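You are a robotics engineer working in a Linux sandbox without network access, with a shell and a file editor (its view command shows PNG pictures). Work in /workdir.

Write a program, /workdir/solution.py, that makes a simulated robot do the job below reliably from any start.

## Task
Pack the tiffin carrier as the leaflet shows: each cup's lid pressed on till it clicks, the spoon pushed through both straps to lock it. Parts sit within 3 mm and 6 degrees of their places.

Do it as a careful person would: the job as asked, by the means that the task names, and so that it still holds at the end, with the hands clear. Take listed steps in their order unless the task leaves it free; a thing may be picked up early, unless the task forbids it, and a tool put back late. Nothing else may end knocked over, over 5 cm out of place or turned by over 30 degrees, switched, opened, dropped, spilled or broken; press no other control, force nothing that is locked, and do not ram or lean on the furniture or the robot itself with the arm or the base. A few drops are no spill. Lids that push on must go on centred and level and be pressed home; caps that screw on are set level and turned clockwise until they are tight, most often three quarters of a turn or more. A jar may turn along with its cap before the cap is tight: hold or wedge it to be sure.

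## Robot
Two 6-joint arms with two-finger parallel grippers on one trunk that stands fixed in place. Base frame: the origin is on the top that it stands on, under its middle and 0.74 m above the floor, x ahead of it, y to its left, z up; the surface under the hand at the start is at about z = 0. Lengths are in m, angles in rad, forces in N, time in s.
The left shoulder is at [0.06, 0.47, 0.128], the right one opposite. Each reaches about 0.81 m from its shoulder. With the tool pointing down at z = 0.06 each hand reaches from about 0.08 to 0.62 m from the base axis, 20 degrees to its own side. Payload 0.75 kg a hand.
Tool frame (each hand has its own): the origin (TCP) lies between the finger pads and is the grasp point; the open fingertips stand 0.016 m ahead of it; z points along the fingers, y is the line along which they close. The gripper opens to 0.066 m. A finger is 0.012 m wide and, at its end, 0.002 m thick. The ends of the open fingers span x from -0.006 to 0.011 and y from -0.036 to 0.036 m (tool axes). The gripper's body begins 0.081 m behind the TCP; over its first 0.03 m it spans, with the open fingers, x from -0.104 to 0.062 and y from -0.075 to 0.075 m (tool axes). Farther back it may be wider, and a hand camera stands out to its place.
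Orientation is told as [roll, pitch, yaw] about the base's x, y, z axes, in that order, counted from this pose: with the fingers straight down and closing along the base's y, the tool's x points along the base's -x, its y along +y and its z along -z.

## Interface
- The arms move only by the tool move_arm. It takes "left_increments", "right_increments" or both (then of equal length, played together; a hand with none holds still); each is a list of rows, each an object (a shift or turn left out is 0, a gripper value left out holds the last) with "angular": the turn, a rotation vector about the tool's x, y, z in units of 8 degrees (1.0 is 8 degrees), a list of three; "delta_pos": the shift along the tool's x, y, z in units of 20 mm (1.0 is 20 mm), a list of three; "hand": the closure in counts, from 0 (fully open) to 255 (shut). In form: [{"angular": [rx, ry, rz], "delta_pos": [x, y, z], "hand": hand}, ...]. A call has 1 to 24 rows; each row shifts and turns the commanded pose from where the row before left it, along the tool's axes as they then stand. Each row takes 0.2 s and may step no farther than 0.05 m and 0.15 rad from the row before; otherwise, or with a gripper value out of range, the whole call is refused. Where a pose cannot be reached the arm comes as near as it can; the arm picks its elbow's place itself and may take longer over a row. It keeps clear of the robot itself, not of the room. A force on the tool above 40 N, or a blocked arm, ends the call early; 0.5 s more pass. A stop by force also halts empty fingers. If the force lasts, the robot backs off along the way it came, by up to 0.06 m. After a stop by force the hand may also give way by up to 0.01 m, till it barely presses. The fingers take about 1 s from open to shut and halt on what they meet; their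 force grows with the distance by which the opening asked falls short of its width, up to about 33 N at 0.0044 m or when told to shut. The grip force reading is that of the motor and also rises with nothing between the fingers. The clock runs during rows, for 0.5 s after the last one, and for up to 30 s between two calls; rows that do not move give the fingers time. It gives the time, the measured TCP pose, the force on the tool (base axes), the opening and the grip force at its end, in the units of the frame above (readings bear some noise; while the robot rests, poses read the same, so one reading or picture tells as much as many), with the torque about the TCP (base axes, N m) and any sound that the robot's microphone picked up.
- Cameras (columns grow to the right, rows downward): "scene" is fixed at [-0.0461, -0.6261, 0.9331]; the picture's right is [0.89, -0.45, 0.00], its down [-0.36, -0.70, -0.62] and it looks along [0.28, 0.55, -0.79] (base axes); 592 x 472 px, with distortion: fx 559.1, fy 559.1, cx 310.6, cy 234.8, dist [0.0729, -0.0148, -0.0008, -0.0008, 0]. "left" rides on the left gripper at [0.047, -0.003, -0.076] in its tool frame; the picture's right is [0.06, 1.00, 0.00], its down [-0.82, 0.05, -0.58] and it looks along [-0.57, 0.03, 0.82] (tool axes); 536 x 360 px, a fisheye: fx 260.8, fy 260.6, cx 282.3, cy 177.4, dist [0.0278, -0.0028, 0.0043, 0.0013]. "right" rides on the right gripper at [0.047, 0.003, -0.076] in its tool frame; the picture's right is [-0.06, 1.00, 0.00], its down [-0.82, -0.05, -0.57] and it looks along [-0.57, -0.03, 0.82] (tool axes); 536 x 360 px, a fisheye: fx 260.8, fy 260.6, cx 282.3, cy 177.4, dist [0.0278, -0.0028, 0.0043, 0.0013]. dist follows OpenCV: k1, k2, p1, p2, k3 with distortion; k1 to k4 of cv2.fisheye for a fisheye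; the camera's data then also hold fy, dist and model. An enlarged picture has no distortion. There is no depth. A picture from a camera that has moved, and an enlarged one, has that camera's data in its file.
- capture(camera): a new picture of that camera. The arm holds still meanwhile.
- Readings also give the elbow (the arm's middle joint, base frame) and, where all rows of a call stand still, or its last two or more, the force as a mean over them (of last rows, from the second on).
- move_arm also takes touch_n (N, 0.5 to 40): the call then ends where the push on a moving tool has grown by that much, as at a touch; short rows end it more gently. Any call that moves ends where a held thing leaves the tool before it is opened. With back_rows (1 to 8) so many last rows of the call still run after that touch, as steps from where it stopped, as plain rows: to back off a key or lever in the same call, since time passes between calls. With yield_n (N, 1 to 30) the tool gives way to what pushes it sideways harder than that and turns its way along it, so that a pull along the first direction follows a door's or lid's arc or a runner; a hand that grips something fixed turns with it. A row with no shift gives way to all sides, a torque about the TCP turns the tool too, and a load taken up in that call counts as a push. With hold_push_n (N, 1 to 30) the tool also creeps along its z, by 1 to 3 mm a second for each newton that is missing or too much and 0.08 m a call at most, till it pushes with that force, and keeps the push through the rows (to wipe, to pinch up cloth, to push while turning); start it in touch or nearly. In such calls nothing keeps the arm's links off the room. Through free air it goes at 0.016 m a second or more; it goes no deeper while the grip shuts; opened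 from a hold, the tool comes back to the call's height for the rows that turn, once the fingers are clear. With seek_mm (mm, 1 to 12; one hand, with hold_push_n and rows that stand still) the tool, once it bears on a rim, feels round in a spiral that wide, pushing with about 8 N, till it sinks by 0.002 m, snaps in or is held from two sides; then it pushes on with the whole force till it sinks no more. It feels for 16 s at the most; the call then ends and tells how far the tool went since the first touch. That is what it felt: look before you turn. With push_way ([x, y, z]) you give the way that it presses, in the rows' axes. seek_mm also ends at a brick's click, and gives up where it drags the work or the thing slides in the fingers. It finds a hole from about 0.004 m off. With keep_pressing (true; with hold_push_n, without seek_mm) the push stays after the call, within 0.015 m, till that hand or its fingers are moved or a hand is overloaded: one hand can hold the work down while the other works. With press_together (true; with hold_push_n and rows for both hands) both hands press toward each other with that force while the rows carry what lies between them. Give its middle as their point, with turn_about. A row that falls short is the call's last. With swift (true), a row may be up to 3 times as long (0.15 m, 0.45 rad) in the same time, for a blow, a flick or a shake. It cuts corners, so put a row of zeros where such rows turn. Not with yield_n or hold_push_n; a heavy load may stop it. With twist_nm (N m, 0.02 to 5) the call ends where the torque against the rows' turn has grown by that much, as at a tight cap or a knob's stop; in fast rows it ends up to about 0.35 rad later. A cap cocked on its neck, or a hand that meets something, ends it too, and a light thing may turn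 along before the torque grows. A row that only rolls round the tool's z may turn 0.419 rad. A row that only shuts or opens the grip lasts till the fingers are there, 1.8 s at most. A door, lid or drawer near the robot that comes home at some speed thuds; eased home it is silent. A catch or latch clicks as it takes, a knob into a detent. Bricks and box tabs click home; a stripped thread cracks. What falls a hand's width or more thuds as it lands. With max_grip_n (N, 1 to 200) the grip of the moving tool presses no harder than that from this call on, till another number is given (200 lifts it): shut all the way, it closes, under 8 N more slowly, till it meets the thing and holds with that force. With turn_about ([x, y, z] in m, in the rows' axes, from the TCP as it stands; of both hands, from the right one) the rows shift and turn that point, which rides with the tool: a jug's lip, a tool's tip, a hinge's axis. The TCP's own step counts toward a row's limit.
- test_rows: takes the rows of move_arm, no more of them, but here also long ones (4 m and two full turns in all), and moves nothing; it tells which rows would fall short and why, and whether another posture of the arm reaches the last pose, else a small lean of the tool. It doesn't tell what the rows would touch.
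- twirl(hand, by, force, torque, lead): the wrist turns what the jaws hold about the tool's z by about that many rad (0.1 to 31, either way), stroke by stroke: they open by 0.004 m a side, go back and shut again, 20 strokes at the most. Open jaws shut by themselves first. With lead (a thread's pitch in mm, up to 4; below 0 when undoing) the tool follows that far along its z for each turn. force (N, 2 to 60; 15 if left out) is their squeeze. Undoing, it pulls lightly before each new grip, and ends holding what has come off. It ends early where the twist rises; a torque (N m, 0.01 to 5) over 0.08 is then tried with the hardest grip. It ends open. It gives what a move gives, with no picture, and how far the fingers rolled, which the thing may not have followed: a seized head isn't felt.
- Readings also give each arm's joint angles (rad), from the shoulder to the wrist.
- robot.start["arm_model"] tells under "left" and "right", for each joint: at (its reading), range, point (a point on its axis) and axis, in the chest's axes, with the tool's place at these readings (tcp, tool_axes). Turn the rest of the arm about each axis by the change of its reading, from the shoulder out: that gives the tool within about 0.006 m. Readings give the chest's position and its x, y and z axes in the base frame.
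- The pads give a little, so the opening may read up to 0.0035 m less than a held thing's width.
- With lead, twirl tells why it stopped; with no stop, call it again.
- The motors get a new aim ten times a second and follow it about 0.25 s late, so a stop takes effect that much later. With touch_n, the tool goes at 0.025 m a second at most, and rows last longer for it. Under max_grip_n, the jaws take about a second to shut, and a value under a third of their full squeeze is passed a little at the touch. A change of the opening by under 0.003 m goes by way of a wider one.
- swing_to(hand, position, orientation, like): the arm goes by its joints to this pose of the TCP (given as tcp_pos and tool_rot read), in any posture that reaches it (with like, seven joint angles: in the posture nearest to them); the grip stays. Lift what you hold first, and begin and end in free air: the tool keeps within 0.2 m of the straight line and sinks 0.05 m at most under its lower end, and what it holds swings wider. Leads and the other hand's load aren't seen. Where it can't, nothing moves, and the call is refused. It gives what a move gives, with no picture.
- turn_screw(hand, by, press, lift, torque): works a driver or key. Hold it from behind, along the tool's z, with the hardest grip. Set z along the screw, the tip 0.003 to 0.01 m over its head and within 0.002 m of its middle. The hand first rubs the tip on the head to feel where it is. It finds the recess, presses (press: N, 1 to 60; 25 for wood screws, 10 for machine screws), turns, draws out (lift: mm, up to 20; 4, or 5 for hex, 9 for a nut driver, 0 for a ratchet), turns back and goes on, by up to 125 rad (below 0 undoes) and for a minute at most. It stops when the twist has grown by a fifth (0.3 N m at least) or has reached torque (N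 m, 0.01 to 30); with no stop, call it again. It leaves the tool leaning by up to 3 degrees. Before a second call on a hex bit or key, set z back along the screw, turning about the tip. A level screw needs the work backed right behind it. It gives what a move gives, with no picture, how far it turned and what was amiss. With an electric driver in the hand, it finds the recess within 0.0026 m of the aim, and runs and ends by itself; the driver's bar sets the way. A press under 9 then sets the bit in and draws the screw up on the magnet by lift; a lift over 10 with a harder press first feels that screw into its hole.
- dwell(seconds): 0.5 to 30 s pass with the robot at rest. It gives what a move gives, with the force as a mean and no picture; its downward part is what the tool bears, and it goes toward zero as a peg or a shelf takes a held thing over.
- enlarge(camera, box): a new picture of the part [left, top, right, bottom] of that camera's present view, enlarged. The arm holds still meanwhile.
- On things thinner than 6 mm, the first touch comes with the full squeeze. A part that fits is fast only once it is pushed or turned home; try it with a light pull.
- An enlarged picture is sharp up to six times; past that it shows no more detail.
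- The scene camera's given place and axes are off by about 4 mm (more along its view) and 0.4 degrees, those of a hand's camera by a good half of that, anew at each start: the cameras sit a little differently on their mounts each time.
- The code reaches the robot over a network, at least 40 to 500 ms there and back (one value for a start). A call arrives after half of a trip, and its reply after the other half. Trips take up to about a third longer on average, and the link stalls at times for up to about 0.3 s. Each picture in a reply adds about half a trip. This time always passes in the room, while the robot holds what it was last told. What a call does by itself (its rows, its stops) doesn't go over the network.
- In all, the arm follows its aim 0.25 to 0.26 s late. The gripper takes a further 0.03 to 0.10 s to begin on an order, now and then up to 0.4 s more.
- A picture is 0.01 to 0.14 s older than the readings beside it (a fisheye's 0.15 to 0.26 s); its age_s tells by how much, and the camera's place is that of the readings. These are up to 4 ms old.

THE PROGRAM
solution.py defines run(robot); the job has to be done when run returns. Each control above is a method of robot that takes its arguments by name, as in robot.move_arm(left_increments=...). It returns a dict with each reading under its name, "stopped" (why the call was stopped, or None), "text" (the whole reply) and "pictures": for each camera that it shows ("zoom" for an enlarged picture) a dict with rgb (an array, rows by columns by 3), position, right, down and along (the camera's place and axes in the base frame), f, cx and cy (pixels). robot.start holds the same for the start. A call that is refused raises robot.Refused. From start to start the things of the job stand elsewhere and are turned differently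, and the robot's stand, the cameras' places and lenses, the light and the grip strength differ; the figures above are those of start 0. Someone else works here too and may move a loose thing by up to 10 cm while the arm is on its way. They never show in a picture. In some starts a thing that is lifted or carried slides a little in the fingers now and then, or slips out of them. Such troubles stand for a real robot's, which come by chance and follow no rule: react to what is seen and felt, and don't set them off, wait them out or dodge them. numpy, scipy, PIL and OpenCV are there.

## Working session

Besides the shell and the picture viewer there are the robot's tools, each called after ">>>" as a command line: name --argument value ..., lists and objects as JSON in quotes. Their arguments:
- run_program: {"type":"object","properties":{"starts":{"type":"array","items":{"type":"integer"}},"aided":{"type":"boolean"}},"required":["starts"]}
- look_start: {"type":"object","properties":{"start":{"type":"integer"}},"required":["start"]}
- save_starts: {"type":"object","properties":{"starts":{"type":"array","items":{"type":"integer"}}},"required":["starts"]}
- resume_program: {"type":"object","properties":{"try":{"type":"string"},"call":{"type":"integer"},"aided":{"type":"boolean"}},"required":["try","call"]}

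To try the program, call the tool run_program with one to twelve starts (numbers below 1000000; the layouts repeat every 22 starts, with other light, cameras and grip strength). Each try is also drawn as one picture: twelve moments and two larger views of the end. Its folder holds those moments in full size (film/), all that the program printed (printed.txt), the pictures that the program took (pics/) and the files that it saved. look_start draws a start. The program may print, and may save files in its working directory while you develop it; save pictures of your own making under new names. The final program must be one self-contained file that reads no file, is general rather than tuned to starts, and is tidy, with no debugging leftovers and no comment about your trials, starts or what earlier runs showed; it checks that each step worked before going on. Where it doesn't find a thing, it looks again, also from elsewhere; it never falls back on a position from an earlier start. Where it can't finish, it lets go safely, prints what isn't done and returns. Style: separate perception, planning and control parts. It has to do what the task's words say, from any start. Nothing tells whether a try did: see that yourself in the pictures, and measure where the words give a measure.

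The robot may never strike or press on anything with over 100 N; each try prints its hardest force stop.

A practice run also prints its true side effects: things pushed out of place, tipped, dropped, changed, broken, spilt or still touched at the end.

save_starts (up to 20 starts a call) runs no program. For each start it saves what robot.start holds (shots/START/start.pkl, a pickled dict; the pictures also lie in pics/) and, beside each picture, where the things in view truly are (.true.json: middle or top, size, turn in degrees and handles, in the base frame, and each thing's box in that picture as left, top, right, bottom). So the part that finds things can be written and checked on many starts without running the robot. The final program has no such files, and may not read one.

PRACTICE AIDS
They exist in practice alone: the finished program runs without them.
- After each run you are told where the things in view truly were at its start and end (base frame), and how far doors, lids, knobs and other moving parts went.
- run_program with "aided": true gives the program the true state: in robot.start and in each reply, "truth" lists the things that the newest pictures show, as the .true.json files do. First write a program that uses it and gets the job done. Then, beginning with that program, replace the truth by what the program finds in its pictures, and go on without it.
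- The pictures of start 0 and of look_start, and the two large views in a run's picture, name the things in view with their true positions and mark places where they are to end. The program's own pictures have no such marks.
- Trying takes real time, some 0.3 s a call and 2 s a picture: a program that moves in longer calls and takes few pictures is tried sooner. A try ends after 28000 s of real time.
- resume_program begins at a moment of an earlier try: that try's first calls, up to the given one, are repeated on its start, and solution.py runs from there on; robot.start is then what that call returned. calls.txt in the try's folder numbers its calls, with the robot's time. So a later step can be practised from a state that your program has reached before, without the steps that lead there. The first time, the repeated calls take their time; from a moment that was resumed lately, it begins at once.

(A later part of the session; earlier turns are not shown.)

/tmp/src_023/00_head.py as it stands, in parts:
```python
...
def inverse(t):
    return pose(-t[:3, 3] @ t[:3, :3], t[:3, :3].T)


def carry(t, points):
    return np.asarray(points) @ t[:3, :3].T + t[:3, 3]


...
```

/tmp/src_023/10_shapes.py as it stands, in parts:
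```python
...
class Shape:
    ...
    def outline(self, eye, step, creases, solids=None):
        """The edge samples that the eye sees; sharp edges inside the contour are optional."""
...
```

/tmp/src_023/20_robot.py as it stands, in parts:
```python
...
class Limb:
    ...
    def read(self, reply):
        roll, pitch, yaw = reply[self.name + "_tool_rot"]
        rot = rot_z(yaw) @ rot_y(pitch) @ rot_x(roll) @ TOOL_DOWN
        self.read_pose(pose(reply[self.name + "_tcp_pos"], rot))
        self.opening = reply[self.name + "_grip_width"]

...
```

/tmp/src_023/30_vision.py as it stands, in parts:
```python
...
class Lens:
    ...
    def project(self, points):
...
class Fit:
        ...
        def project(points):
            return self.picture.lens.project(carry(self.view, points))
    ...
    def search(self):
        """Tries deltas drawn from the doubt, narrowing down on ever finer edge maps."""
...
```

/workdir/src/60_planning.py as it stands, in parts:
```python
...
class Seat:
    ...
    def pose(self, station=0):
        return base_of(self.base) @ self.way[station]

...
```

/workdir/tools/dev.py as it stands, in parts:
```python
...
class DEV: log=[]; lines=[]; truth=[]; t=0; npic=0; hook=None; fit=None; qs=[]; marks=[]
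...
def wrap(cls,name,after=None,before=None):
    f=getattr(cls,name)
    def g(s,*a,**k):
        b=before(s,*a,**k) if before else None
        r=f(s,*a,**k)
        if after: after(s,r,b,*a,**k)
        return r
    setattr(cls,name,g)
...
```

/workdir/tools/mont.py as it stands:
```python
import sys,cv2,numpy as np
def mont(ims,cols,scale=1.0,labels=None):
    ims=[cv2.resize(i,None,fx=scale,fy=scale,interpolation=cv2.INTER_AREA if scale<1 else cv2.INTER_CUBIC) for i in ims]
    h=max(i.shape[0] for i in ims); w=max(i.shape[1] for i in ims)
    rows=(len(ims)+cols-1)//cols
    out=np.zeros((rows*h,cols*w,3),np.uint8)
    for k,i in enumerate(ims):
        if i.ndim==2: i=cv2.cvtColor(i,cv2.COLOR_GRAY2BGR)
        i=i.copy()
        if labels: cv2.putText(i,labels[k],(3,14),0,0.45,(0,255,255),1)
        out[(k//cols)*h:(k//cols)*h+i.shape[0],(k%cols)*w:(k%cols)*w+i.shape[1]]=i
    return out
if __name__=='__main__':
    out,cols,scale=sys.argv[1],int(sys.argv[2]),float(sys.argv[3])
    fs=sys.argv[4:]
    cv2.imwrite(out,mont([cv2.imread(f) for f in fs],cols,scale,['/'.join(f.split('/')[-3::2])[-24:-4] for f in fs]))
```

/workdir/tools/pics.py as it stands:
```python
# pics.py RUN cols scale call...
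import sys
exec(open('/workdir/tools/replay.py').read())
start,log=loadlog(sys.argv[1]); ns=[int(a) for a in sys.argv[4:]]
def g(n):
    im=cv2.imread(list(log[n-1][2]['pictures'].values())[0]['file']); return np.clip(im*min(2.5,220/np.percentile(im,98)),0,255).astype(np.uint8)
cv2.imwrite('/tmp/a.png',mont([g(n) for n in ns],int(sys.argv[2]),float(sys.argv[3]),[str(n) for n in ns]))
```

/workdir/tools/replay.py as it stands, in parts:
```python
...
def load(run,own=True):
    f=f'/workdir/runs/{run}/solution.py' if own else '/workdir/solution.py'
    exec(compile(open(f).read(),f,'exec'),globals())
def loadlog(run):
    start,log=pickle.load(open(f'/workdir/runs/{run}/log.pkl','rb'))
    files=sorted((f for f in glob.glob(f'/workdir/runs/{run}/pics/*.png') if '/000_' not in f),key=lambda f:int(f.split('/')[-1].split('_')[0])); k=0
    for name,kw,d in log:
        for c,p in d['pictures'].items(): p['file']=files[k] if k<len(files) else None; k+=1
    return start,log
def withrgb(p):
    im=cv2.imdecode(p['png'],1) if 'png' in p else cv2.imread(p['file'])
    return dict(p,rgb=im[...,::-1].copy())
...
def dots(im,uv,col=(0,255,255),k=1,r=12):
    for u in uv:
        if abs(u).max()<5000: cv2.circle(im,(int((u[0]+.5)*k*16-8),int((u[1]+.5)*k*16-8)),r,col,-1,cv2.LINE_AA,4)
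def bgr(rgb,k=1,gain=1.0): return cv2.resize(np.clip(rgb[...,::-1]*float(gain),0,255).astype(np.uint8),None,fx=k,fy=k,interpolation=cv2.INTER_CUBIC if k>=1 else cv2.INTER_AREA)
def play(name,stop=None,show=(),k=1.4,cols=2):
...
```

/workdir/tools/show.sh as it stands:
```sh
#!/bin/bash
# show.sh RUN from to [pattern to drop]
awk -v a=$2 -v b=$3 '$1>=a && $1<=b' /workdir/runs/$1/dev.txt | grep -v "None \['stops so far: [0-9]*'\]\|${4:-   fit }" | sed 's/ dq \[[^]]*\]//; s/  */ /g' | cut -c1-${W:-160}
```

```bash
cd /workdir; W=170 tools/show.sh 024_start121 829 906 'see cover\|see empty\|see lid\|see chut\|see rice\|fit \|see leaflet' | sed 's/ True n [0-9 ]*q/ q/' | head -90
```

```text
829 1291 == plan spoon at [184. 164.] by left cost 1.1/0.0 w 13 lean 0 cpu 0
831 1298 mv l [125 164 151] miss [ 0.1 -0.1 0.5] F [1.7, 0.4, -2.3]
832 1298 see frame q s72/s73 sur 0 [ 0. 0. -0.] [ 0. -0. -0.] err [-6.5 -0.3 -0.4] yaw -0.0 tilt 0.0/0
833 1301 mv l [125 165 91] miss [-0. 0.2 1.1] F [-0.9, 6.8, -4.0]
834 1303 grip 66.0 -> 66.0 0.1
835 1303 see spoon q l86/l89 sur 6 [-6.5 -2.1 -6.6] [-0. 0.7 -0.4] err [-6.8 -0. 0.8] yaw -0.4 tilt 0.8/1
836 1306 mv l [118 163 44] miss [-0.7 -0.4 0.6] F [-0.7, -1.5, -1.7]
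837 1306 see spoon q l89/l94 sur 3 [0.5 0.2 0.5] [ 0.2 0.5 -0.1] err [-6.4 0.2 1.3] yaw -0.5 tilt 1.3/1
838 1309 mv l [118 164 19] miss [-0.6 0.9 -0.1] F [-1.4, 4.6, -3.5]
839 1310 mv l [119 163 18] miss [-0.1 -0.3 1.6] F [-0.8, 2.1, 1.5]
840 1312 mv l [119 163 17] miss [ 0.2 -0.8 1.4] F [-2.5, 4.5, -2.8]
841 1313 press [-0. -0. -2.] off [ 0.5 -1.7 1.4 -8.8 -0.8 -1.1] F [0.4, -3.5, 13.9]
842 1314 grip 0.0 -> 12.6 27.1
843 1317 mv l [120 161 58] miss [ 0.3 -0.8 0.4] F [0.4, 1.8, -1.9]
844 1317 see spoon q l86/l93 sur 3 [ 0.3 -1.7 -0.3] [-0.1 0.4 0.7] err [-6. 0.7 1.5] yaw 0.1 tilt 1.6/1
846 1322 mv l [167 186 251] miss [ 0.8 -0.9 1.4] F [3.4, -8.0, 5.6]
848 1322 see spoon q l85/l83/s92/s87 sur 1 4 [ 0.2 -0.6 -1.5] [1.9 0.5 0.1] err [-5.1 0.5 -0.7] yaw -0.2 tilt 1.6/0
848 1322 see frame q l61/l61/s69/s70 sur 1 0 [ 0. 0.1 -0. ] [ 0. -0. 0.1] err [-6.3 -0.1 -0.4] yaw 0.0 tilt 0.1/0
848 1322 AT spoon True [185.5 1.5 52.6] [-1.5 0.2 -0.3] tip [-94.2 -2.2 238.1]
849 1327 mv l [166 187 199] miss [ 0.5 -0.7 1.1] F [2.2, -3.6, 2.9]
851 1327 see spoon q l82/l84/s83/s85 sur 0 1 [ 0.1 -0.2 -0.1] [0.4 0.2 0.1] err [-5.6 0.5 -1.2] yaw 0.1 tilt 0.5/2
851 1327 see frame q l74/l76/s69/s69 sur 1 0 [ 0.1 0. -0. ] [ 0. -0. -0.] err [-6.3 -0.1 -0.4] yaw 0.0 tilt 0.0/0
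851 1327 AT spoon True [185. 0.4 1.1] [-0.1 0.2 0.1] tip [-94.3 -0.2 186.4]
852 1330 mv l [187 194 197] miss [ 1. -1.5 -0.8] F [1.3, -6.9, 0.1]
854 1330 see spoon q l82/l87/s86/s85 sur 25 1 [ 0. 0.3 -1.1] [-0.5 0.7 0.2] err [-5.9 0.9 -2.3] yaw 0.4 tilt 1.4/2
854 1330 see frame q l72/l73/s71/s70 sur 1 0 [ 0.1 0. -0. ] [ 0. -0. -0.] err [-6.3 -0.1 -0.4] yaw -0.0 tilt 0.0/0
854 1330 AT spoon True [163.1 0.6 -1.7] [ 0.1 -0.7 0.4] tip [-72.4 0.3 181.5]
855 1333 mv l [186 195 200] miss [0.2 0.4 1.4] F [-0.1, -1.5, 1.2]
856 1334 mv l [186 195 199] miss [ 0.4 -0. 0.9] F [-1.3, -2.9, 0.9]
857 1336 mv l [190 196 198] miss [-4.9 -2.1 -0.3] F [-3.2, -1.8, -0.1]
859 1336 see spoon q l82/l85/s75/s83 sur 1 12 [-0.1 0.2 1.2] [ 0.4 -0.9 0.2] err [-5.1 0.9 -1.7] yaw -0.2 tilt 0.6/2
859 1336 see frame q l74/l75/s71/s71 sur 0 0 [ 0.1 0. -0. ] [ 0. -0. 0.] err [-7.2 -0.1 -0.4] yaw 0.0 tilt 0.0/0
859 1336 AT spoon True [158.9 -0. -0.1] [-0.1 0.1 -0.1] tip [-68.2 -0.3 184.8]
860 1339 mv l [187 196 200] miss [0.6 0.3 0.3] F [2.1, -1.9, -0.7]
862 1339 see spoon q l79/l81/s81/s82 sur 0 1 [-0. -0. 0.1] [ 0.2 -0.1 -0. ] err [-5.5 0.9 -1.7] yaw -0.1 tilt 0.4/2
862 1339 see frame q l70/l71/s70/s70 sur 1 0 [ 0.1 0. -0. ] [ 0. -0. 0.] err [-7.1 -0. -0.4] yaw 0.0 tilt 0.0/0
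862 1339 AT spoon True [162.5 -0.3 1.9] [-0. 0.3 -0.1] tip [-71.8 0.1 187.2]
863 1342 mv l [187 196 199] miss [ 1.1 0.5 -0. ] F [2.6, -1.9, -0.4]
864 1343 mv l [191 196 199] miss [-4.6 -2.8 -0.1] F [-2.8, -2.3, -0.7]
866 1343 see spoon q l82/l82/s74/s82 sur 1 24 [-0.6 0.4 0.7] [2.1 0. 0.6] err [-6.2 0.7 -1.8] yaw 0.4 tilt 2.1/2
866 1343 see frame q l72/l72/s69/s70 sur 0 0 [ 0.1 0. -0. ] [ 0. -0. 0.] err [-7. 0. -0.4] yaw 0.0 tilt 0.0/0
866 1343 AT spoon True [159.2 0.2 0.9] [-1.9 -0.2 0.4] tip [-68.5 0.7 185.1]
867 1346 mv l [187 195 196] miss [ 0.2 -0.4 -0.5] F [2.3, -7.7, 4.0]
869 1346 see spoon q l85/l85/s86/s91 sur 1 4 [-0.1 0. 0.3] [-0.2 -0.3 0.1] err [-6. 0.5 -1.9] yaw 0.0 tilt 0.3/4
869 1346 see frame q l70/l71/s71/s71 sur 0 0 [ 0.1 0. -0. ] [-0. -0. 0.] err [-7. 0.1 -0.4] yaw 0.0 tilt 0.0/0
869 1346 AT spoon True [163.3 -0. -1.3] [ 0.1 0.3 -0. ] tip [-72.6 0. 184.1]
870 1350 mv l [192 198 196] miss [-4.8 -1.1 -0.9] F [-5.0, 1.3, -4.8]
872 1350 see spoon q l83/l78/s76/s85 sur 1 16 [-0.4 0.1 1.3] [-0.3 -1.1 0.3] err [-6.7 0.7 -1.3] yaw 0.9 tilt 0.7/4
872 1350 see frame q l74/l70/s63/s70 sur 1 5 [ 0.4 0. -0. ] [-0. -0. 0.1] err [-7.5 0.1 -0.4] yaw 0.2 tilt 0.0/0
872 1350 AT spoon True [159. -1.3 -1.6] [ 0.4 0.1 -0.3] tip [-68.3 0.7 183.3]
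873 1352 mv l [189 196 197] miss [ 1. 1. -0.2] F [0.4, -2.5, 0.9]
875 1352 see spoon q l74/l77/s82/s82 sur 3 1 [ 0.3 -0.1 0.1] [ 0.1 -0.2 -0.2] err [-6.2 0.6 -1.3] yaw 0.8 tilt 0.3/3
875 1352 see frame q l73/l76/s68/s69 sur 1 1 [ 0.2 0. -0. ] [ 0. -0. -0.] err [-7.3 0.2 -0.4] yaw 0.2 tilt 0.0/0
875 1352 AT spoon True [162. -1. 0.3] [-0.2 0.4 -0.3] tip [-71.3 0.3 185.8]
876 1355 mv l [189 196 198] miss [ 1.1 0.9 -0.2] F [-2.9, 2.3, -2.5]
877 1356 mv l [194 198 198] miss [-3.7 -0.9 -0.1] F [-7.3, 2.4, -5.6]
879 1356 see spoon q l82/l81/s81/s90 sur 1 13 [-0.1 0.3 0.9] [ 0.4 -0.8 0.3] err [-6.5 1. -1.5] yaw 0.1 tilt 0.4/4
879 1356 see frame q l62/l74/s45/s67 sur 6 17 [ 2.4 0.4 -0. ] [ 0. -0. 0.2] err [-6.8 0.6 -0.4] yaw 0.4 tilt 0.0/0
879 1356 AT spoon True [159.5 -2.1 0.3] [-0.1 0.2 -0.3] tip [-68.8 1.5 185.5]
880 1359 mv l [193 195 200] miss [ 1.6 0.6 -0.3] F [0.4, -1.4, -1.8]
882 1359 see spoon q l81/l74/s88/s87 sur 2 0 [ 0.1 -0.1 0. ] [-0. -0.1 -0.2] err [-5.7 0.8 -1.2] yaw 0.4 tilt 0.3/3
882 1359 see frame q l76/l76/s68/s68 sur 1 0 [ 0.2 0.1 -0. ] [ 0. -0. 0.] err [-6.7 0.8 -0.4] yaw 0.5 tilt 0.0/0
882 1359 AT spoon True [161.5 -0.5 2.6] [-0.1 0.3 -0.1] tip [-70.8 0.3 187.9]
883 1362 mv l [197 196 200] miss [-3.4 -1.6 0.3] F [-2.9, -6.3, 2.2]
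885 1362 see spoon q l84/l83/s83/s85 sur 0 2 [0.1 0.1 0.2] [-0.2 -0.4 0.1] err [-6.3 1. -1.3] yaw 0.4 tilt 1.0/3
885 1362 see frame q l60/l74/s46/s71 sur 7 21 [ 2.8 0.3 -0. ] [0. 0. 0.1] err [-6. 0.1 -0.4] yaw -0.3 tilt 0.0/0
885 1362 AT spoon True [159.6 -1.4 2.5] [ 0.3 -0.4 -0.2] tip [-68.9 0.9 186.4]
886 1365 mv l [195 194 195] miss [ 1. 0.2 -0.5] F [-0.5, -0.9, -1.1]
888 1365 see spoon q l72/l75/s87/s88 sur 4 0 [ 0.1 -0.1 0.3] [ 0.2 -0.3 -0.1] err [-6.2 0. -1.1] yaw 0.6 tilt 0.2/3
888 1365 see frame q l70/l70/s71/s68 sur 0 0 [ 0.1 0.2 -0. ] [0. 0. 0.] err [-6. -0. -0.5] yaw -0.4 tilt 0.1/0
888 1365 AT spoon True [162. -0.3 -2.3] [-0.1 0.5 -0.1] tip [-71.3 0.2 183.5]
889 1368 mv l [202 197 196] miss [-1.3 -0.8 0.6] F [-2.8, 0.7, -3.1]
891 1368 see spoon q l83/l87/s85/s87 sur 4 2 [-0. 0.2 0.1] [-0.1 -0.2 0.1] err [-5.8 1. -2.2] yaw 0.9 tilt 0.8/3
891 1368 see frame q l64/l67/s44/s72 sur 1 47 [ 3.3 1. -0. ] [-0. -0. 0.3] err [-7.7 0. -0.5] yaw -0.0 tilt 0.1/0
891 1368 AT spoon True [158.3 -2.3 -2.2] [ 0.2 -0.2 -0.2] tip [-67.7 1.8 182.2]
892 1371 mv l [199 194 197] miss [ 0.4 0.3 -0.5] F [1.1, -1.3, -0.7]
894 1371 see spoon q l81/l86/s81/s83 sur 6 0 [-0.1 0. -0.3] [-0.2 0.1 0. ] err [-6.1 0.1 -1.5] yaw 0.3 tilt 0.5/3
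894 1371 see frame q l71/l74/s70/s71 sur 2 1 [ 0.3 0.2 -0. ] [ 0. -0. -0.] err [-7.3 0.3 -0.5] yaw 0.0 tilt 0.1/0
894 1371 AT spoon True [163.1 -0.7 -0.6] [0. 0. 0.2] tip [-72.4 1.1 184.3]
895 1373 mv l [199 194 197] miss [ 0.5 0.8 -0.3] F [-1.6, 4.0, -5.7]
896 1375 mv l [200 194 198] miss [ 1.5 0.6 -0.1] F [2.6, -4.2, 1.2]
897 1376 mv l [208 197 198] miss [ 0.2 -0.5 0.8] F [1.3, -6.0, 4.1]
899 1376 see spoon q l85/l81/s85/s85 sur 0 2 [0. 0.1 0.3] [ 0.1 -0.3 0.1] err [-5.9 -0.1 -2.4] yaw 0.2 tilt 0.5/3
899 1376 see frame q l71/l73/s37/s70 sur 2 78 [ 4.7 1.4 -0. ] [-0. -0.1 0.3] err [-7.6 -0.2 -0.5] yaw 0.3 tilt 0.1/0
899 1376 AT spoon True [158.2 -1.3 0.8] [ 0.1 0.1 -0.2] tip [-67.5 0.9 185.7]
900 1379 mv l [204 194 199] miss [ 0.6 0.3 -0.4] F [-2.9, 3.0, -5.9]
902 1379 see spoon q l80/l80/s87/s91 sur 0 2 [-0.1 -0. 0.1] [ 0.2 -0.2 -0. ] err [-5.5 0.8 -1.8] yaw 0.4 tilt 0.2/3
902 1379 see frame q l56/l72/s64/s68 sur 6 3 [ 0.7 0.4 -0. ] [ 0. -0. -0.] err [-6.8 0.3 -0.5] yaw 0.4 tilt 0.1/0
902 1379 AT spoon True [163.4 -0.6 1.3] [-0.1 0.4 0.1] tip [-72.7 0.7 186.9]
903 1382 mv l [213 198 199] miss [-1.3 -0.3 -0. ] F [0.3, -3.0, 0.3]
```

```bash
cd /workdir; python3 tools/pics.py 024_start121 2 1.3 878 879; sed -n 135,172p src/10_shapes.py
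```

```text
def ring(radius):
    return [(radius * np.cos(a), radius * np.sin(a)) for a in np.arange(10) * np.pi / 5]


def lugs(zs):
    return [box((sx * 62, sx * 74), (sy * 12, sy * 15), zs) for sx in (-1, 1) for sy in (-1, 1)]


def strap(side):
    xs = (side * 66, side * 69)
    profile = [(11, 3), (11, 193.5), (4, 203.3)]
    slot = box(xs, (-6.8, 6.8), (181, 187.3))
    return Hull([(x, sy * y, z) for x in xs for y, z in profile for sy in (-1, 1)]), slot


def tier(*filling):
    return Shape(Tube(61.5, 63.9, 6.2, 62), Tube(0, 61.5, 0, 6, foot=58, drawn=False),
                 *lugs((40.5, 52.3)), *filling)


def cover():
    bar = Hull([(u, y, 46 + v) for u, v in ring(3.5) for y in (-35, 35)])
    legs = [Hull([(u, y + v, z) for u, v in ring(3.5) for z in (9, 40)]) for y in (-38.3, 38.3)]
    rails = [box((-50, 50), (side * 6.7, side * 9.2), (8, 10.7)) for side in (-1, 1)]
    return Shape(Tube(0, 64, 7.3, 9), Tube(0, 60, 0, 7.3, drawn=False), bar, *legs, *rails,
                 *lugs((8, 19)))


def spoon():
    def blade(*stations):
        return Hull([(x, side * y, z) for x, y in stations for side in (-1, 1) for z in (-0.6, 0.6)])
    sections = (1, 0.6), (0.99, -0.4), (0.7, -3.4), (0.25, -5.6)
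    bowl = Hull([(96.3 + 23.4 * size * np.cos(a), 16 * size * np.sin(a), z)
                 for a in np.arange(28) * np.pi / 14 for size, z in sections])
    return Shape(blade((-119, 1.8), (-110, 5), (41, 5)), blade((41, 8.6), (75, 5.2)), bowl)
```

View /tmp/a.png

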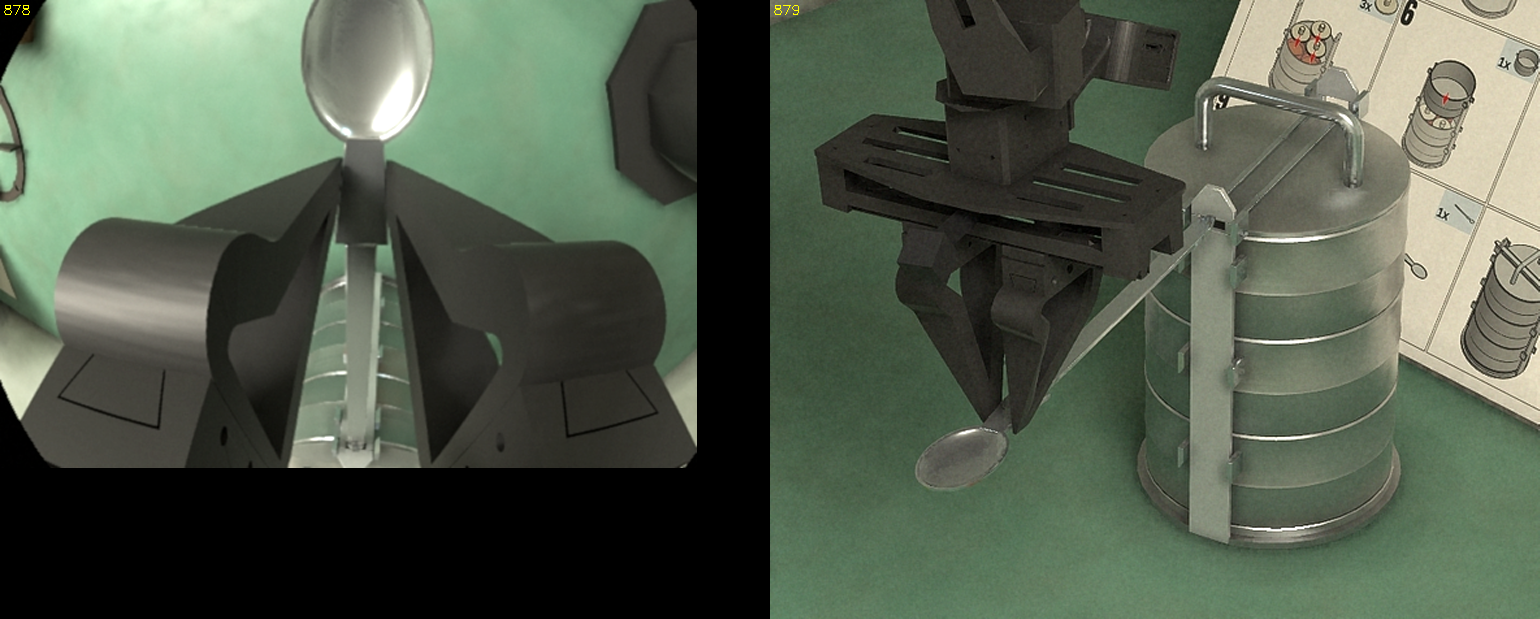

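```bash
cd /workdir; cat > /tmp/c.py <<'EOF'
exec(open('/workdir/tools/replay.py').read())
start,log=loadlog('024_start121'); ims=[]; L=[854,859,866,872,879,885,891,899]
for n in L:
    p=withrgb(list(log[n-1][2]['pictures'].values())[0]); ims.append(bgr(p['rgb'][125:215,290:390],3.8,1.3))
for n in L[:4]:
    p=withrgb(list(log[n-2][2]['pictures'].values())[0]); ims.append(bgr(p['rgb'][315:360,250:300],7.6,1))
cv2.imwrite('/tmp/a.png',mont(ims,4,1,list(map(str,L+L[:4]))))
EOF
python3 /tmp/c.py
```

```text
(no output)
```

View /tmp/a.png

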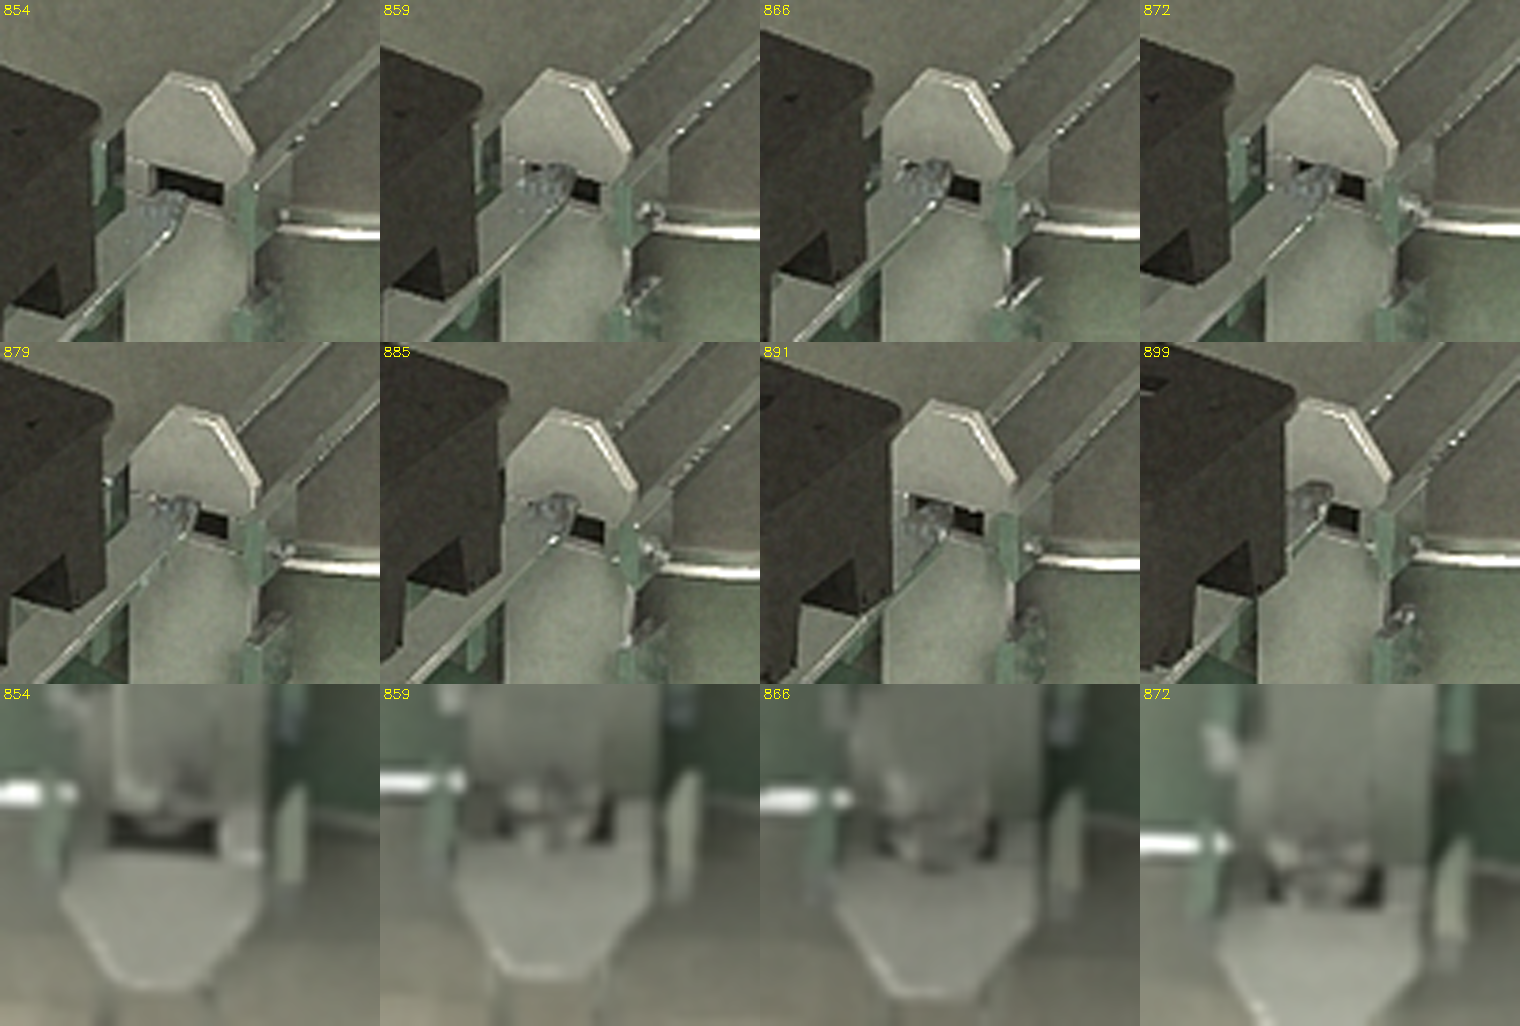

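```bash
cd /workdir; W=170 tools/show.sh 024_start121 242 330 'see cover\|see empty\|see lid\|see chut\|see rice\|fit \|see leaflet\|see frame\|see pickle' | sed 's/ True n [0-9 ]*q/ q/' | awk '$1>=280 || /==/' | head -50; grep -n "tilt" tools/dev.py; python3 -c "
import json,glob
for t in json.load(open(glob.glob('/workdir/shots/0/pics/*scene*.true.json')[0]))[:16] if 0 else json.load(open(glob.glob('/workdir/shots/0/**/*scene*.true.json',recursive=True)[0])):
    if 'spoon' in str(t): print(t)
"
```

```text
242 374 == plan spoon at [220. 198.] by left cost 5.7/3.0 w 13 lean -44 RELAY [551. -99.] cpu 0
280 450 mv l [535 25 47] miss [ 0.4 1.1 -2.5] F [-0.8, -0.4, -1.2]
282 450 see spoon q l91/l90/s77/s86 sur 1 79 [ 0. -0. -0.2] [-0. 0.1 -0. ] err [-6.4 1.7 -2.2] yaw 0.4 tilt 8.2/8
282 450 AT spoon True [ 48.8 -103.4 -9.7] [ 5. -0.2 34.8] tip [ 168.8 -393.8 5.9]
283 452 mv l [536 25 48] miss [ 0.8 1. -1.6] F [11.4, -13.6, 0.1]
284 456 mv l [529 -8 48] miss [ 0.1 0.8 -0.9] F [-4.4, 5.8, -2.9]
286 456 see spoon q l91/l92/s79/s80 sur 1 1 [-0.1 -0.1 -0.4] [ 0.1 0. -0. ] err [-6.2 0.8 -1.2] yaw 0.0 tilt 8.0/8
286 456 AT spoon True [ 16.9 -58.7 -2.2] [ 2.4 -0.1 17.6] tip [ 109.9 -462.8 9. ]
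287 461 mv l [507 -42 47] miss [-0.6 -0.3 -2.4] F [14.0, -15.5, -0.6]
289 461 see spoon q l90/l91/s74/s74 sur 1 1 [-0.1 -0.1 -0.1] [-0. -0.1 -0.1] err [-6.2 1.3 -0.6] yaw 0.3 tilt 8.0/8
289 461 AT spoon True [ 0.6 0.2 -2.3] [ 0. -0. 0.] tip [ 25.8 -511.6 6.6]
290 466 mv l [506 -41 66] miss [-0.1 0.3 -1.4] F [5.7, -6.0, -0.9]
291 466 see spoon q l93/l90 sur 1 [ 0. -0. -0.] [ 0. 0. -0.] err [-5.6 1.4 -1.2] yaw 0.3 tilt 8.1/8
294 474 !! move_arm stopped in row 13 (left hand): the held thing left the tool; the commanded pose is now the measured one ['heard: thud', 'stopped in row 13 (left hand)
294 474 ** SETBACK the arm stopped in row 13 (left hand): the held thing left the tool; the commanded pose is now the measured one
294 474 ** SETBACK it has slipped out of the fingers
296 482 mv l [299 470 310] miss [-0.8 -0.3 -0.2] F [-1.4, 0.0, -3.9]
298 482 == plan pickle cup at [ 574. -184.] by right cost 7.7/0.8 w 3 lean -12 RELAY [300. -80.] cpu 4
301 499 mv r [ 524 -191 310] miss [ 0.9 -0.9 1.1] F [-11.3, -6.0, -11.7]
303 503 mv r [ 546 -174 113] miss [-0.3 1.4 2.2] F [-7.3, -3.5, -3.6]
304 506 grip 66.0 -> 65.8 0.1
306 509 mv r [ 558 -163 71] miss [-0.6 1.2 3.4] F [-18.1, -9.9, -4.8]
308 511 mv r [ 560 -165 71] miss [ 1.7 -0.1 5.4] F [1.5, -0.1, 1.4]
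309 513 mv r [ 558 -164 42] miss [-0.3 0. -1.7] F [-7.6, -3.8, -3.3]
310 514 grip 0.0 -> 3.1 27.4
311 517 mv r [ 558 -164 81] miss [ 0.2 0.1 -0.9] F [-6.5, -3.8, -4.4]
314 522 mv r [279 -68 148] miss [ 0.6 -0.1 -1.6] F [0.0, -0.8, -4.2]
316 522 AT pickle cup True [ 1. -0.2 106.9] [0. 0. 0.] 
317 526 mv r [278 -68 88] miss [-0.5 -0.1 0.4] F [-0.1, 2.0, -1.4]
319 526 AT pickle cup True [-0. 0.3 45.3] [0.1 0.1 0. ] 
320 530 mv r [279 -68 49] miss [ 0.8 0. -1.2] F [4.3, 6.4, -0.6]
322 530 AT pickle cup True [ 1.4 -0. 6.9] [-0.3 -0.1 0. ] 
323 533 mv r [279 -67 43] miss [0.6 0.9 0.9] F [-0.1, 1.8, -2.6]
325 533 AT pickle cup True [1.1 1.2 0.7] [0. 0.1 0. ] 
326 535 press [-0. -0. -2.] off [ 0.8 0.9 0.9 2.4 -2.1 -0.8] F [2.2, 5.3, 11.8]
328 538 grip 8.0 -> 8.1 0.1
329 541 mv r [280 -69 88] miss [ 0.9 -0.4 0.3] F [1.6, 3.8, -0.5]
32:    return 'err %s%s tilt %.1f/%s'%(e,y,tilt_of(T)/DEG,t['tilt'])
```

```bash
cd /workdir; grep "AT spoon" runs/024_start110/dev.txt | tail -12 | head -4 | cut -c1-120; cat > /tmp/c.py <<'EOF'
exec(open('/workdir/tools/replay.py').read())
import re
ims=[]
for run,n in (('024_start121',854),('024_start110',int([l for l in open('/workdir/runs/024_start110/dev.txt') if re.search(r'AT spoon True \[ *16\d',l)][0].split()[0]))):
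    start,log=loadlog(run)
    for k in (2,1): ims.append(bgr(withrgb(list(log[n-k][2]['pictures'].values())[0])['rgb'],1.2,1.2))
cv2.imwrite('/tmp/a.png',mont(ims,2,1,list('abcd')))
EOF
python3 /tmp/c.py; find shots/0 -name "*true.json" | head -2; python3 -c "
import pickle
d=pickle.load(open('/tmp/sv0.pkl','rb'))
print([t for t in d['truth'] if 'spoon' in t['name'] or 'pickle' in t['name'] or 'lid' in t['name']][2:5])"
```

```text
1042  1471   AT spoon True [183.6   1.6  56.5] [3.6 0.  0.2]  tip [-92.4  -1.3 241.5]
1045  1475   AT spoon True [186.1   0.7  -1.2] [ 0.6 -0.1  0.1]  tip [-95.4  -0.5 183.7]
1048  1478   AT spoon True [163.2  -0.1  -1.7] [ 0.6 -0.  -0. ]  tip [-72.5   0.1 183. ]
1052  1482   AT spoon True [153.5  -0.4  -0.4] [ 0.1 -0.1 -0.1]  tip [-62.8   0.2 184. ]
shots/0/pics/000_scene.true.json
shots/0/pics/000_right.true.json
[{'name': 'pickle cup', 'centre': [0.146, 0.118, 0.016], 'size': [0.054, 0.054, 0.032], 'yaw': 99.0, 'tilt': 0, 'foot_top_z': [0.0, 0.032]}, {'name': 'locking spoon', 'centre': [0.5, -0.152, 0.013], 'size': [0.239, 0.031, 0.006], 'yaw': -90.0, 'tilt': 0, 'foot_top_z': [0.01, 0.017]}, {'name': 'cup lid', 'centre': [0.101, -0.257, 0.01], 'size': [0.054, 0.054, 0.02], 'yaw': -63.0, 'tilt': 0, 'foot_top_z': [0.0, 0.02]}]
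```

View /tmp/a.png

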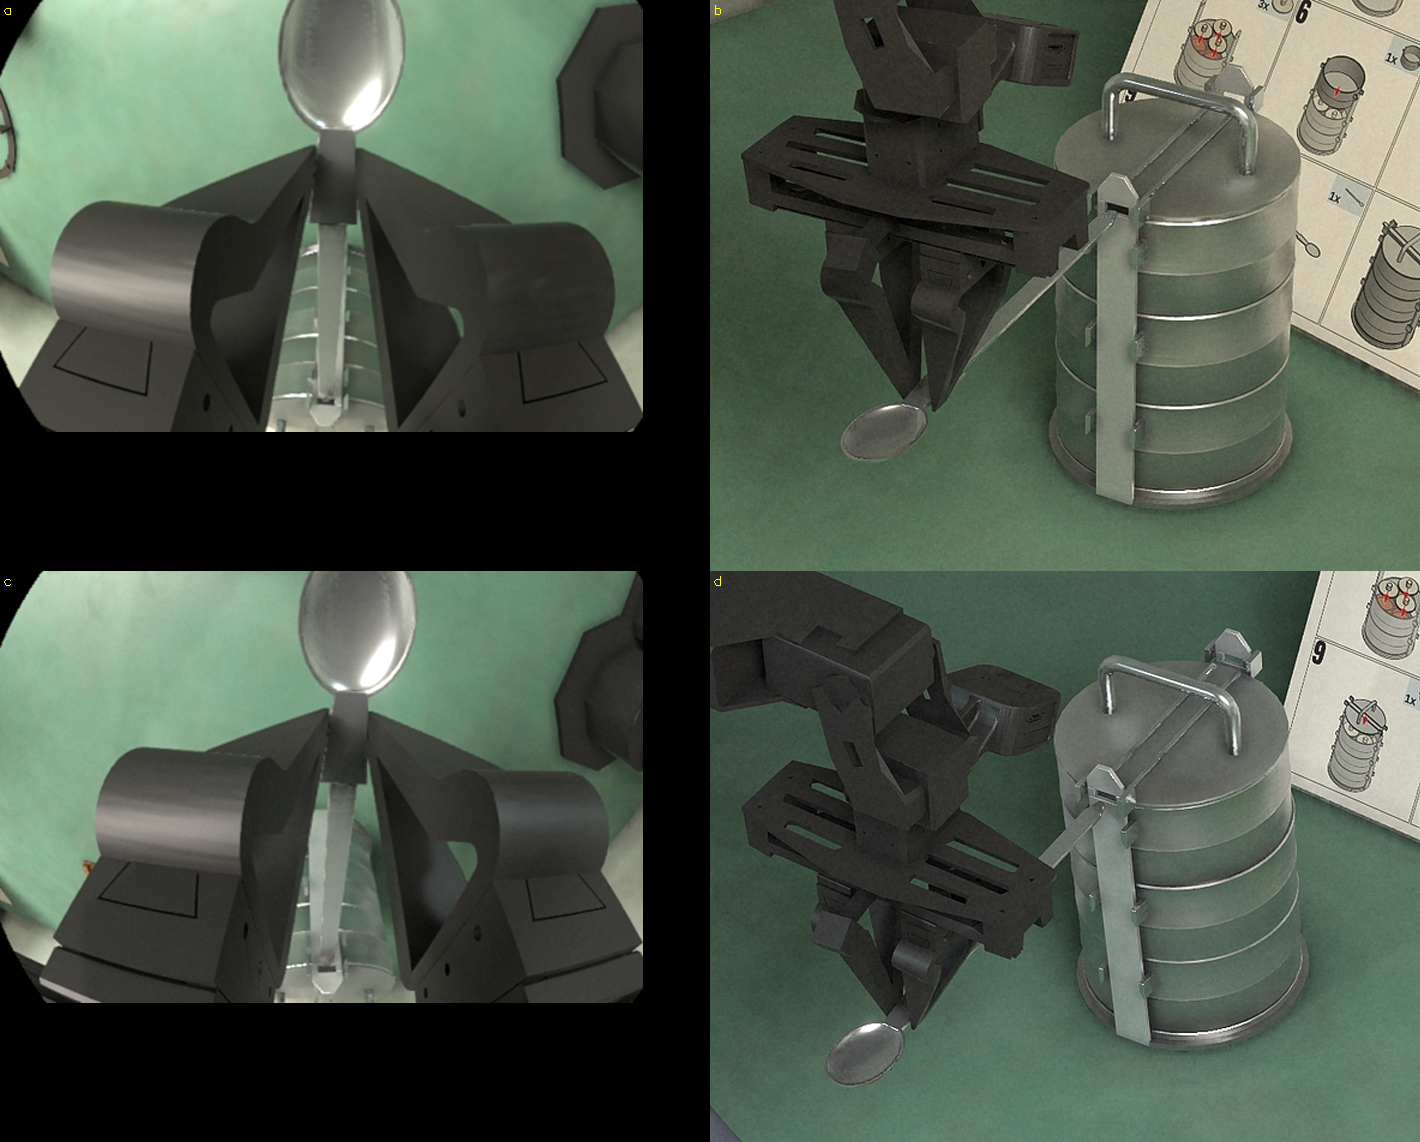

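```bash
cd /workdir; export OMP_NUM_THREADS=1 OPENBLAS_NUM_THREADS=1; grep -h -B4 "AT spoon True \[ *1[56]" runs/02[34]_*/dev.txt | grep "see spoon" | grep -v "^[0-9]*  *1[3-9][0-9][0-9] .*err \[-[5-9]" | sed 's/.* q //; s/sur \([0-9 ]*\)\[.*err/sur \1 err/' | head -24; cat > /tmp/c.py <<'EOF'
exec(open('/workdir/tools/replay.py').read())
name='024_start121'; load(name); P={}; ims=[]
for m in('hand_picture','scene_picture'): wrap(Eyes,m,lambda s,r,b,*a,m=m,**k: P.__setitem__(m,r))
def w(s,r,b,limb,thing,seat):
    if len(DEV.log) in (854,862):
        for p in P.values():
            cam=inverse(s.world.cameras[p.camera].pose())
            px=p.lens.project(carry(cam,s.eyes.outline(p,thing)[0][:,0])); pf=p.lens.project(carry(cam,s.eyes.outline(p,s.frame)[0][:,0]))
            size=760; c=(px.min(0)+px.max(0))/2; h=np.ptp(px,axis=0).max()*.56; k=size/2/h
            im=bgr(cv2.warpAffine(p.rgb,np.c_[np.eye(2)*k,size/2-c*k],(size,size),flags=cv2.INTER_CUBIC),1,1.2)
            dots(im,(px-c)*k+size/2,(0,0,255),1,12); dots(im,(pf-c)*k+size/2,(255,0,0),1,12); ims.append(im)
wrap(Tracker,'watch',w)
K=play(name,862)
pickle.dump(ims,open('/tmp/ims.pkl','wb'))
cv2.imwrite('/tmp/a.png',mont(ims[2:],2,1,list('ab')))
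EOF
python3 /tmp/c.py
```

```text
l85/l88/s98/s100 sur 1 2  err [ 1.3 -6.1  0.6] yaw -0.3 tilt 0.3/2
l85/l89/s95/s98 sur 2 1  err [ 0.6 -6.4 -0.3] yaw -0.3 tilt 0.6/3
l89/l90/s93/s89 sur 1 1  err [ -8.8 -11.5   0.7] yaw -0.3 tilt 1.5/1
l92/l93/s83/s84 sur 1 1  err [ -9.1 -10.6   1.2] yaw -0.3 tilt 1.1/2
l88/l89/s93/s93 sur 0 0  err [ -0.2 -12.3   0.2] yaw -0.6 tilt 0.6/1
l90/l91/s92/s93 sur 0 0  err [ -1.2 -12.4   0.1] yaw -0.5 tilt 0.4/0
l80/l82/s76/s80 sur 0 3  err [ 2.2 -5.7  0.7] yaw 0.5 tilt 0.9/5
l73/l72/s84/s81 sur 0 0  err [ 1.6 -5.5  0.9] yaw 0.4 tilt 0.7/5
l92/l94/s92/s94 sur 0 0  err [16.8  8.1  1.1] yaw -0.5 tilt 0.6/1
l88/l92/s88/s92 sur 1 7  err [16.2  7.6  1.1] yaw -0.5 tilt 0.4/1
l92/l97/s90/s91 sur 1 1  err [9.1 4.3 1. ] yaw 0.3 tilt 1.0/0
l92/l95/s86/s91 sur 1 2  err [9.3 3.8 1.1] yaw 0.4 tilt 1.0/1
l93/l93/s84/s81 sur 0 0  err [9.6 3.3 0.1] yaw 0.3 tilt 0.5/2
l94/l91/s82/s84 sur 2 0  err [ 9.5  3.5 -0.6] yaw 0.4 tilt 0.6/2
l95/l94/s85/s85 sur 1 0  err [9.6 3.4 0. ] yaw -0.1 tilt 0.3/2
l92/l94/s85/s86 sur 6 0  err [ 9.9  3.8 -1.4] yaw 0.9 tilt 0.9/2
l94/l95/s86/s88 sur 3 0  err [ 9.2  3.6 -0.3] yaw 0.6 tilt 0.1/2
l93/l92/s84/s85 sur 1 0  err [ 9.5  3.  -0.3] yaw 0.5 tilt 0.2/2
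l87/l91/s86/s87 sur 7 2  err [3.  8.8 0.8] yaw -0.2 tilt 1.2/1
l89/l93/s86/s89 sur 5 2  err [3.7 9.6 0.5] yaw 0.6 tilt 0.6/0
l87/l91 sur 2  err [-7.8 -2.4  2.2] yaw 0.2 tilt 1.5/1
l65/l83/s87/s88 sur 16 4  err [-6.1  0.5 -1.9] yaw 0.7 tilt 8.4/8
l91/l92/s79/s80 sur 1 1  err [-6.2  0.8 -1.2] yaw 0.0 tilt 8.0/8
l79/l82/s87/s92 sur 1 1  err [-6.   0.6 -2.7] yaw 0.2 tilt 0.6/1
```

View /tmp/a.png

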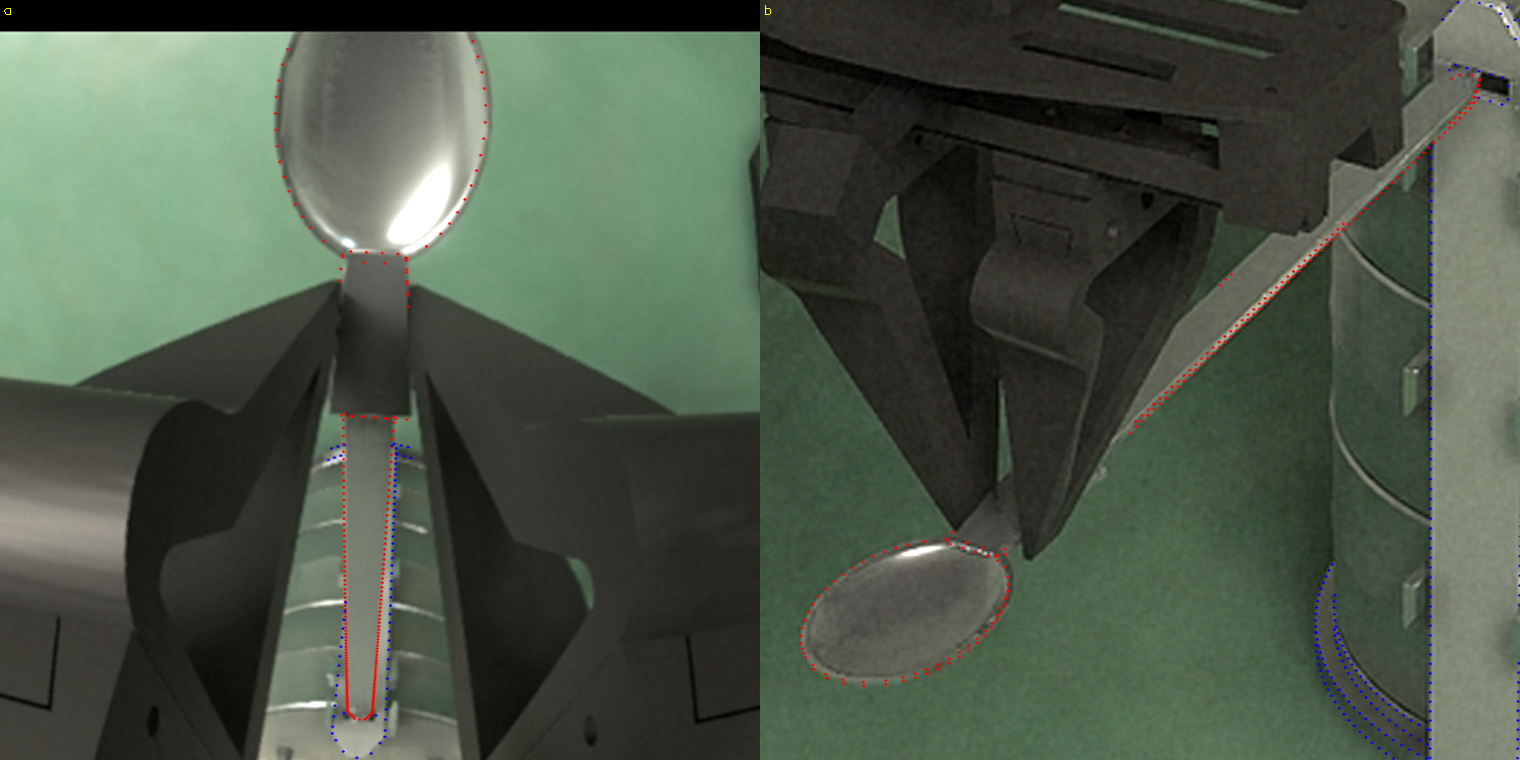

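```bash
cd /workdir; W=170 tools/show.sh 024_start121 800 829 'see empty\|see lid\|see chut\|see rice\|fit \|see leaflet\|see pickle\|see frame\|mv ' | sed 's/ True n [0-9 ]*q/ q/' | tail -8;  grep "see cover" runs/024_start121/dev.txt | awk '$1>=848 && $1<880' | cut -c1-190 | sed 's/  */ /g' | head -4; grep "AT spoon" runs/024_start121/dev.txt | awk '$1>906' | sed 's/.*AT spoon True//' | tr -d '[]' | awk '$1<160{printf "%s/%s/%s  ",$8,$9,$10}'; cat > /tmp/c.py <<'EOF'
exec(open('/workdir/tools/replay.py').read())
ims=[]; start,log=loadlog('024_start121'); L=[829,832,848,851]
for n in L: ims.append(bgr(withrgb(list(log[n-1][2]['pictures'].values())[0])['rgb'][40:260,170:470],2.5,1.2))
cv2.imwrite('/tmp/a.png',mont(ims,2,1,list(map(str,L))))
EOF
python3 /tmp/c.py
```

```text
819 1280 AT cover True [-0.1 -0.5 6.4] [-0. -0. -0.1] 
822 1283 see cover q l68/l63/s67/s67 sur 0 0 [-0. 0. 0.] [ 0. -0. -0.] err [-6.5 -0.8 -1.2] yaw -0.1 tilt 0.2/1
822 1283 AT cover True [ 0.5 -1.1 0.8] [-0.1 -0.2 -0.1] 
823 1286 press [-0. -0. -3.] off [ 0.1 -0.7 -1.7 0.9 -0.6 -2.1] F [14.2, -7.7, 10.7]
825 1289 grip 24.0 -> 24.1 0.0
828 1291 see cover q l72/l73/s65/s64 sur 1 1 [ 0.8 0.8 -0.3] [0.8 0.2 0.1] err [-6.4 -0.2 -2. ] yaw 0.0 tilt 0.9/0
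828 1291 AT cover True [ 1.1 -0.1 -2.1] [ 0.9 -0.1 0. ] 
829 1291 == plan spoon at [184. 164.] by left cost 1.1/0.0 w 13 lean 0 cpu 0
848 1322 see cover True n 166 550 q l60/l59/s58/s56 sur 0 0 [-0.1 0. -0. ] [0. 0. 0.] err [-7. -0.3 -0.9] yaw -0.0 tilt 0.2/0
851 1327 see cover True n 38 553 q l55/l50/s59/s56 sur 3 0 [-0.1 -0. -0. ] [ 0. -0. -0.] err [-7. -0.4 -0.9] yaw -0.0 tilt 0.2/0
854 1330 see cover True n 50 515 q l67/l67/s61/s60 sur 1 0 [-0. -0. -0.] [ 0. -0. -0.] err [-7. -0.3 -0.9] yaw -0.1 tilt 0.2/0
859 1336 see cover True n 52 518 q l72/l74/s58/s59 sur 1 0 [-0. -0. -0.] [ 0. -0. -0.] err [-6.9 -0.3 -0.9] yaw -0.1 tilt 0.2/0
-69./1.3/184.3  -68.9/1./184.3  -68./0.7/184.5  -69./1.7/184.1  -66.7/1.3/184.4  -68.7/0.5/185.3  -69./1.9/186.  -68.7/0.5/185.9  -68.1/-0.2/180.9  -68.7/1.1/189.2  -68.3/1./185.1  -565.6/-172.7/96.4  -565./-171.1/51.7  -566.4/-170.7/12.7  -566.1/-170.6/8.2  -564.1/-169.2/7.  -67.6/-0.7/188.1  -67.6/0./183.3  -67.7/0.3/182.1  -67.7/0.5/183.  -67.1/1.8/186.  -66.4/1./186.7  -66.2/-0.1/183.5  -69./1.2/187.7  -66.5/0.7/184.1  -66.3/-0.1/184.8  -67.9/0.4/186.3  -66.6/1.1/187.6  -68./-0.4/189.3  -68.4/0.1/185.5  -68.3/0.2/188.3  -68.7/-1.7/187.7  -68.5/-0.6/187.  -68.8/0.8/181.7  -68./1./184.4  -68.4/1.2/188.7  -67.8/0.2/184.  -69./0.2/184.2  -68.9/-0.9/184.  -67.4/0.5/183.  -658./-145.7/87.3  -657.1/-151.6/51.2  -658.1/-149.5/13.7  -657.8/-149.8/6.4  -656.7/-150.3/5.4  -69.2/0.2/180.6  -68.6/-0.2/184.1  -68.7/1./186.1  -68.5/0.7/180.3  -68.8/-0.4/184.1  -68.3/-1.5/185.6  -68./1./183.5  -67.2/-0.6/181.5  -68.7/-0.6/184.8  -68.5/-0.2/185.1  -69.2/-0.8/185.5  -68.8/-0.4/188.  -68.1/-0.7/186.1  -69.3/0.1/184.4  -69.1/-2.4/187.5  -69.2/-0.4/184.5  -68.1/0.8/187.1  -67.4/-1.3/190.4  -653.2/-164.3/95.5  -653.9/-167.2/51.3  -654.3/-165.7/12.3  -650.4/-165.3/6.1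  -650.3/-165./5.3  -69.3/1.3/186.7  -68.2/1.5/185.4  -69.1/2./184.  -69.1/0.6/187.4  -69./1.4/185.6  -67.8/0.6/189.6  -67.7/-0.4/190.  -68.9/1.1/190.3  -67.9/-0.2/185.4  -657.7/-170.9/84.6  -654./-173.1/50.5  -658.1/-170.5/50.4  -654.6/-173.2/11.7  -653.8/-172.5/6.3  -657.5/-170.7/7.1  
```

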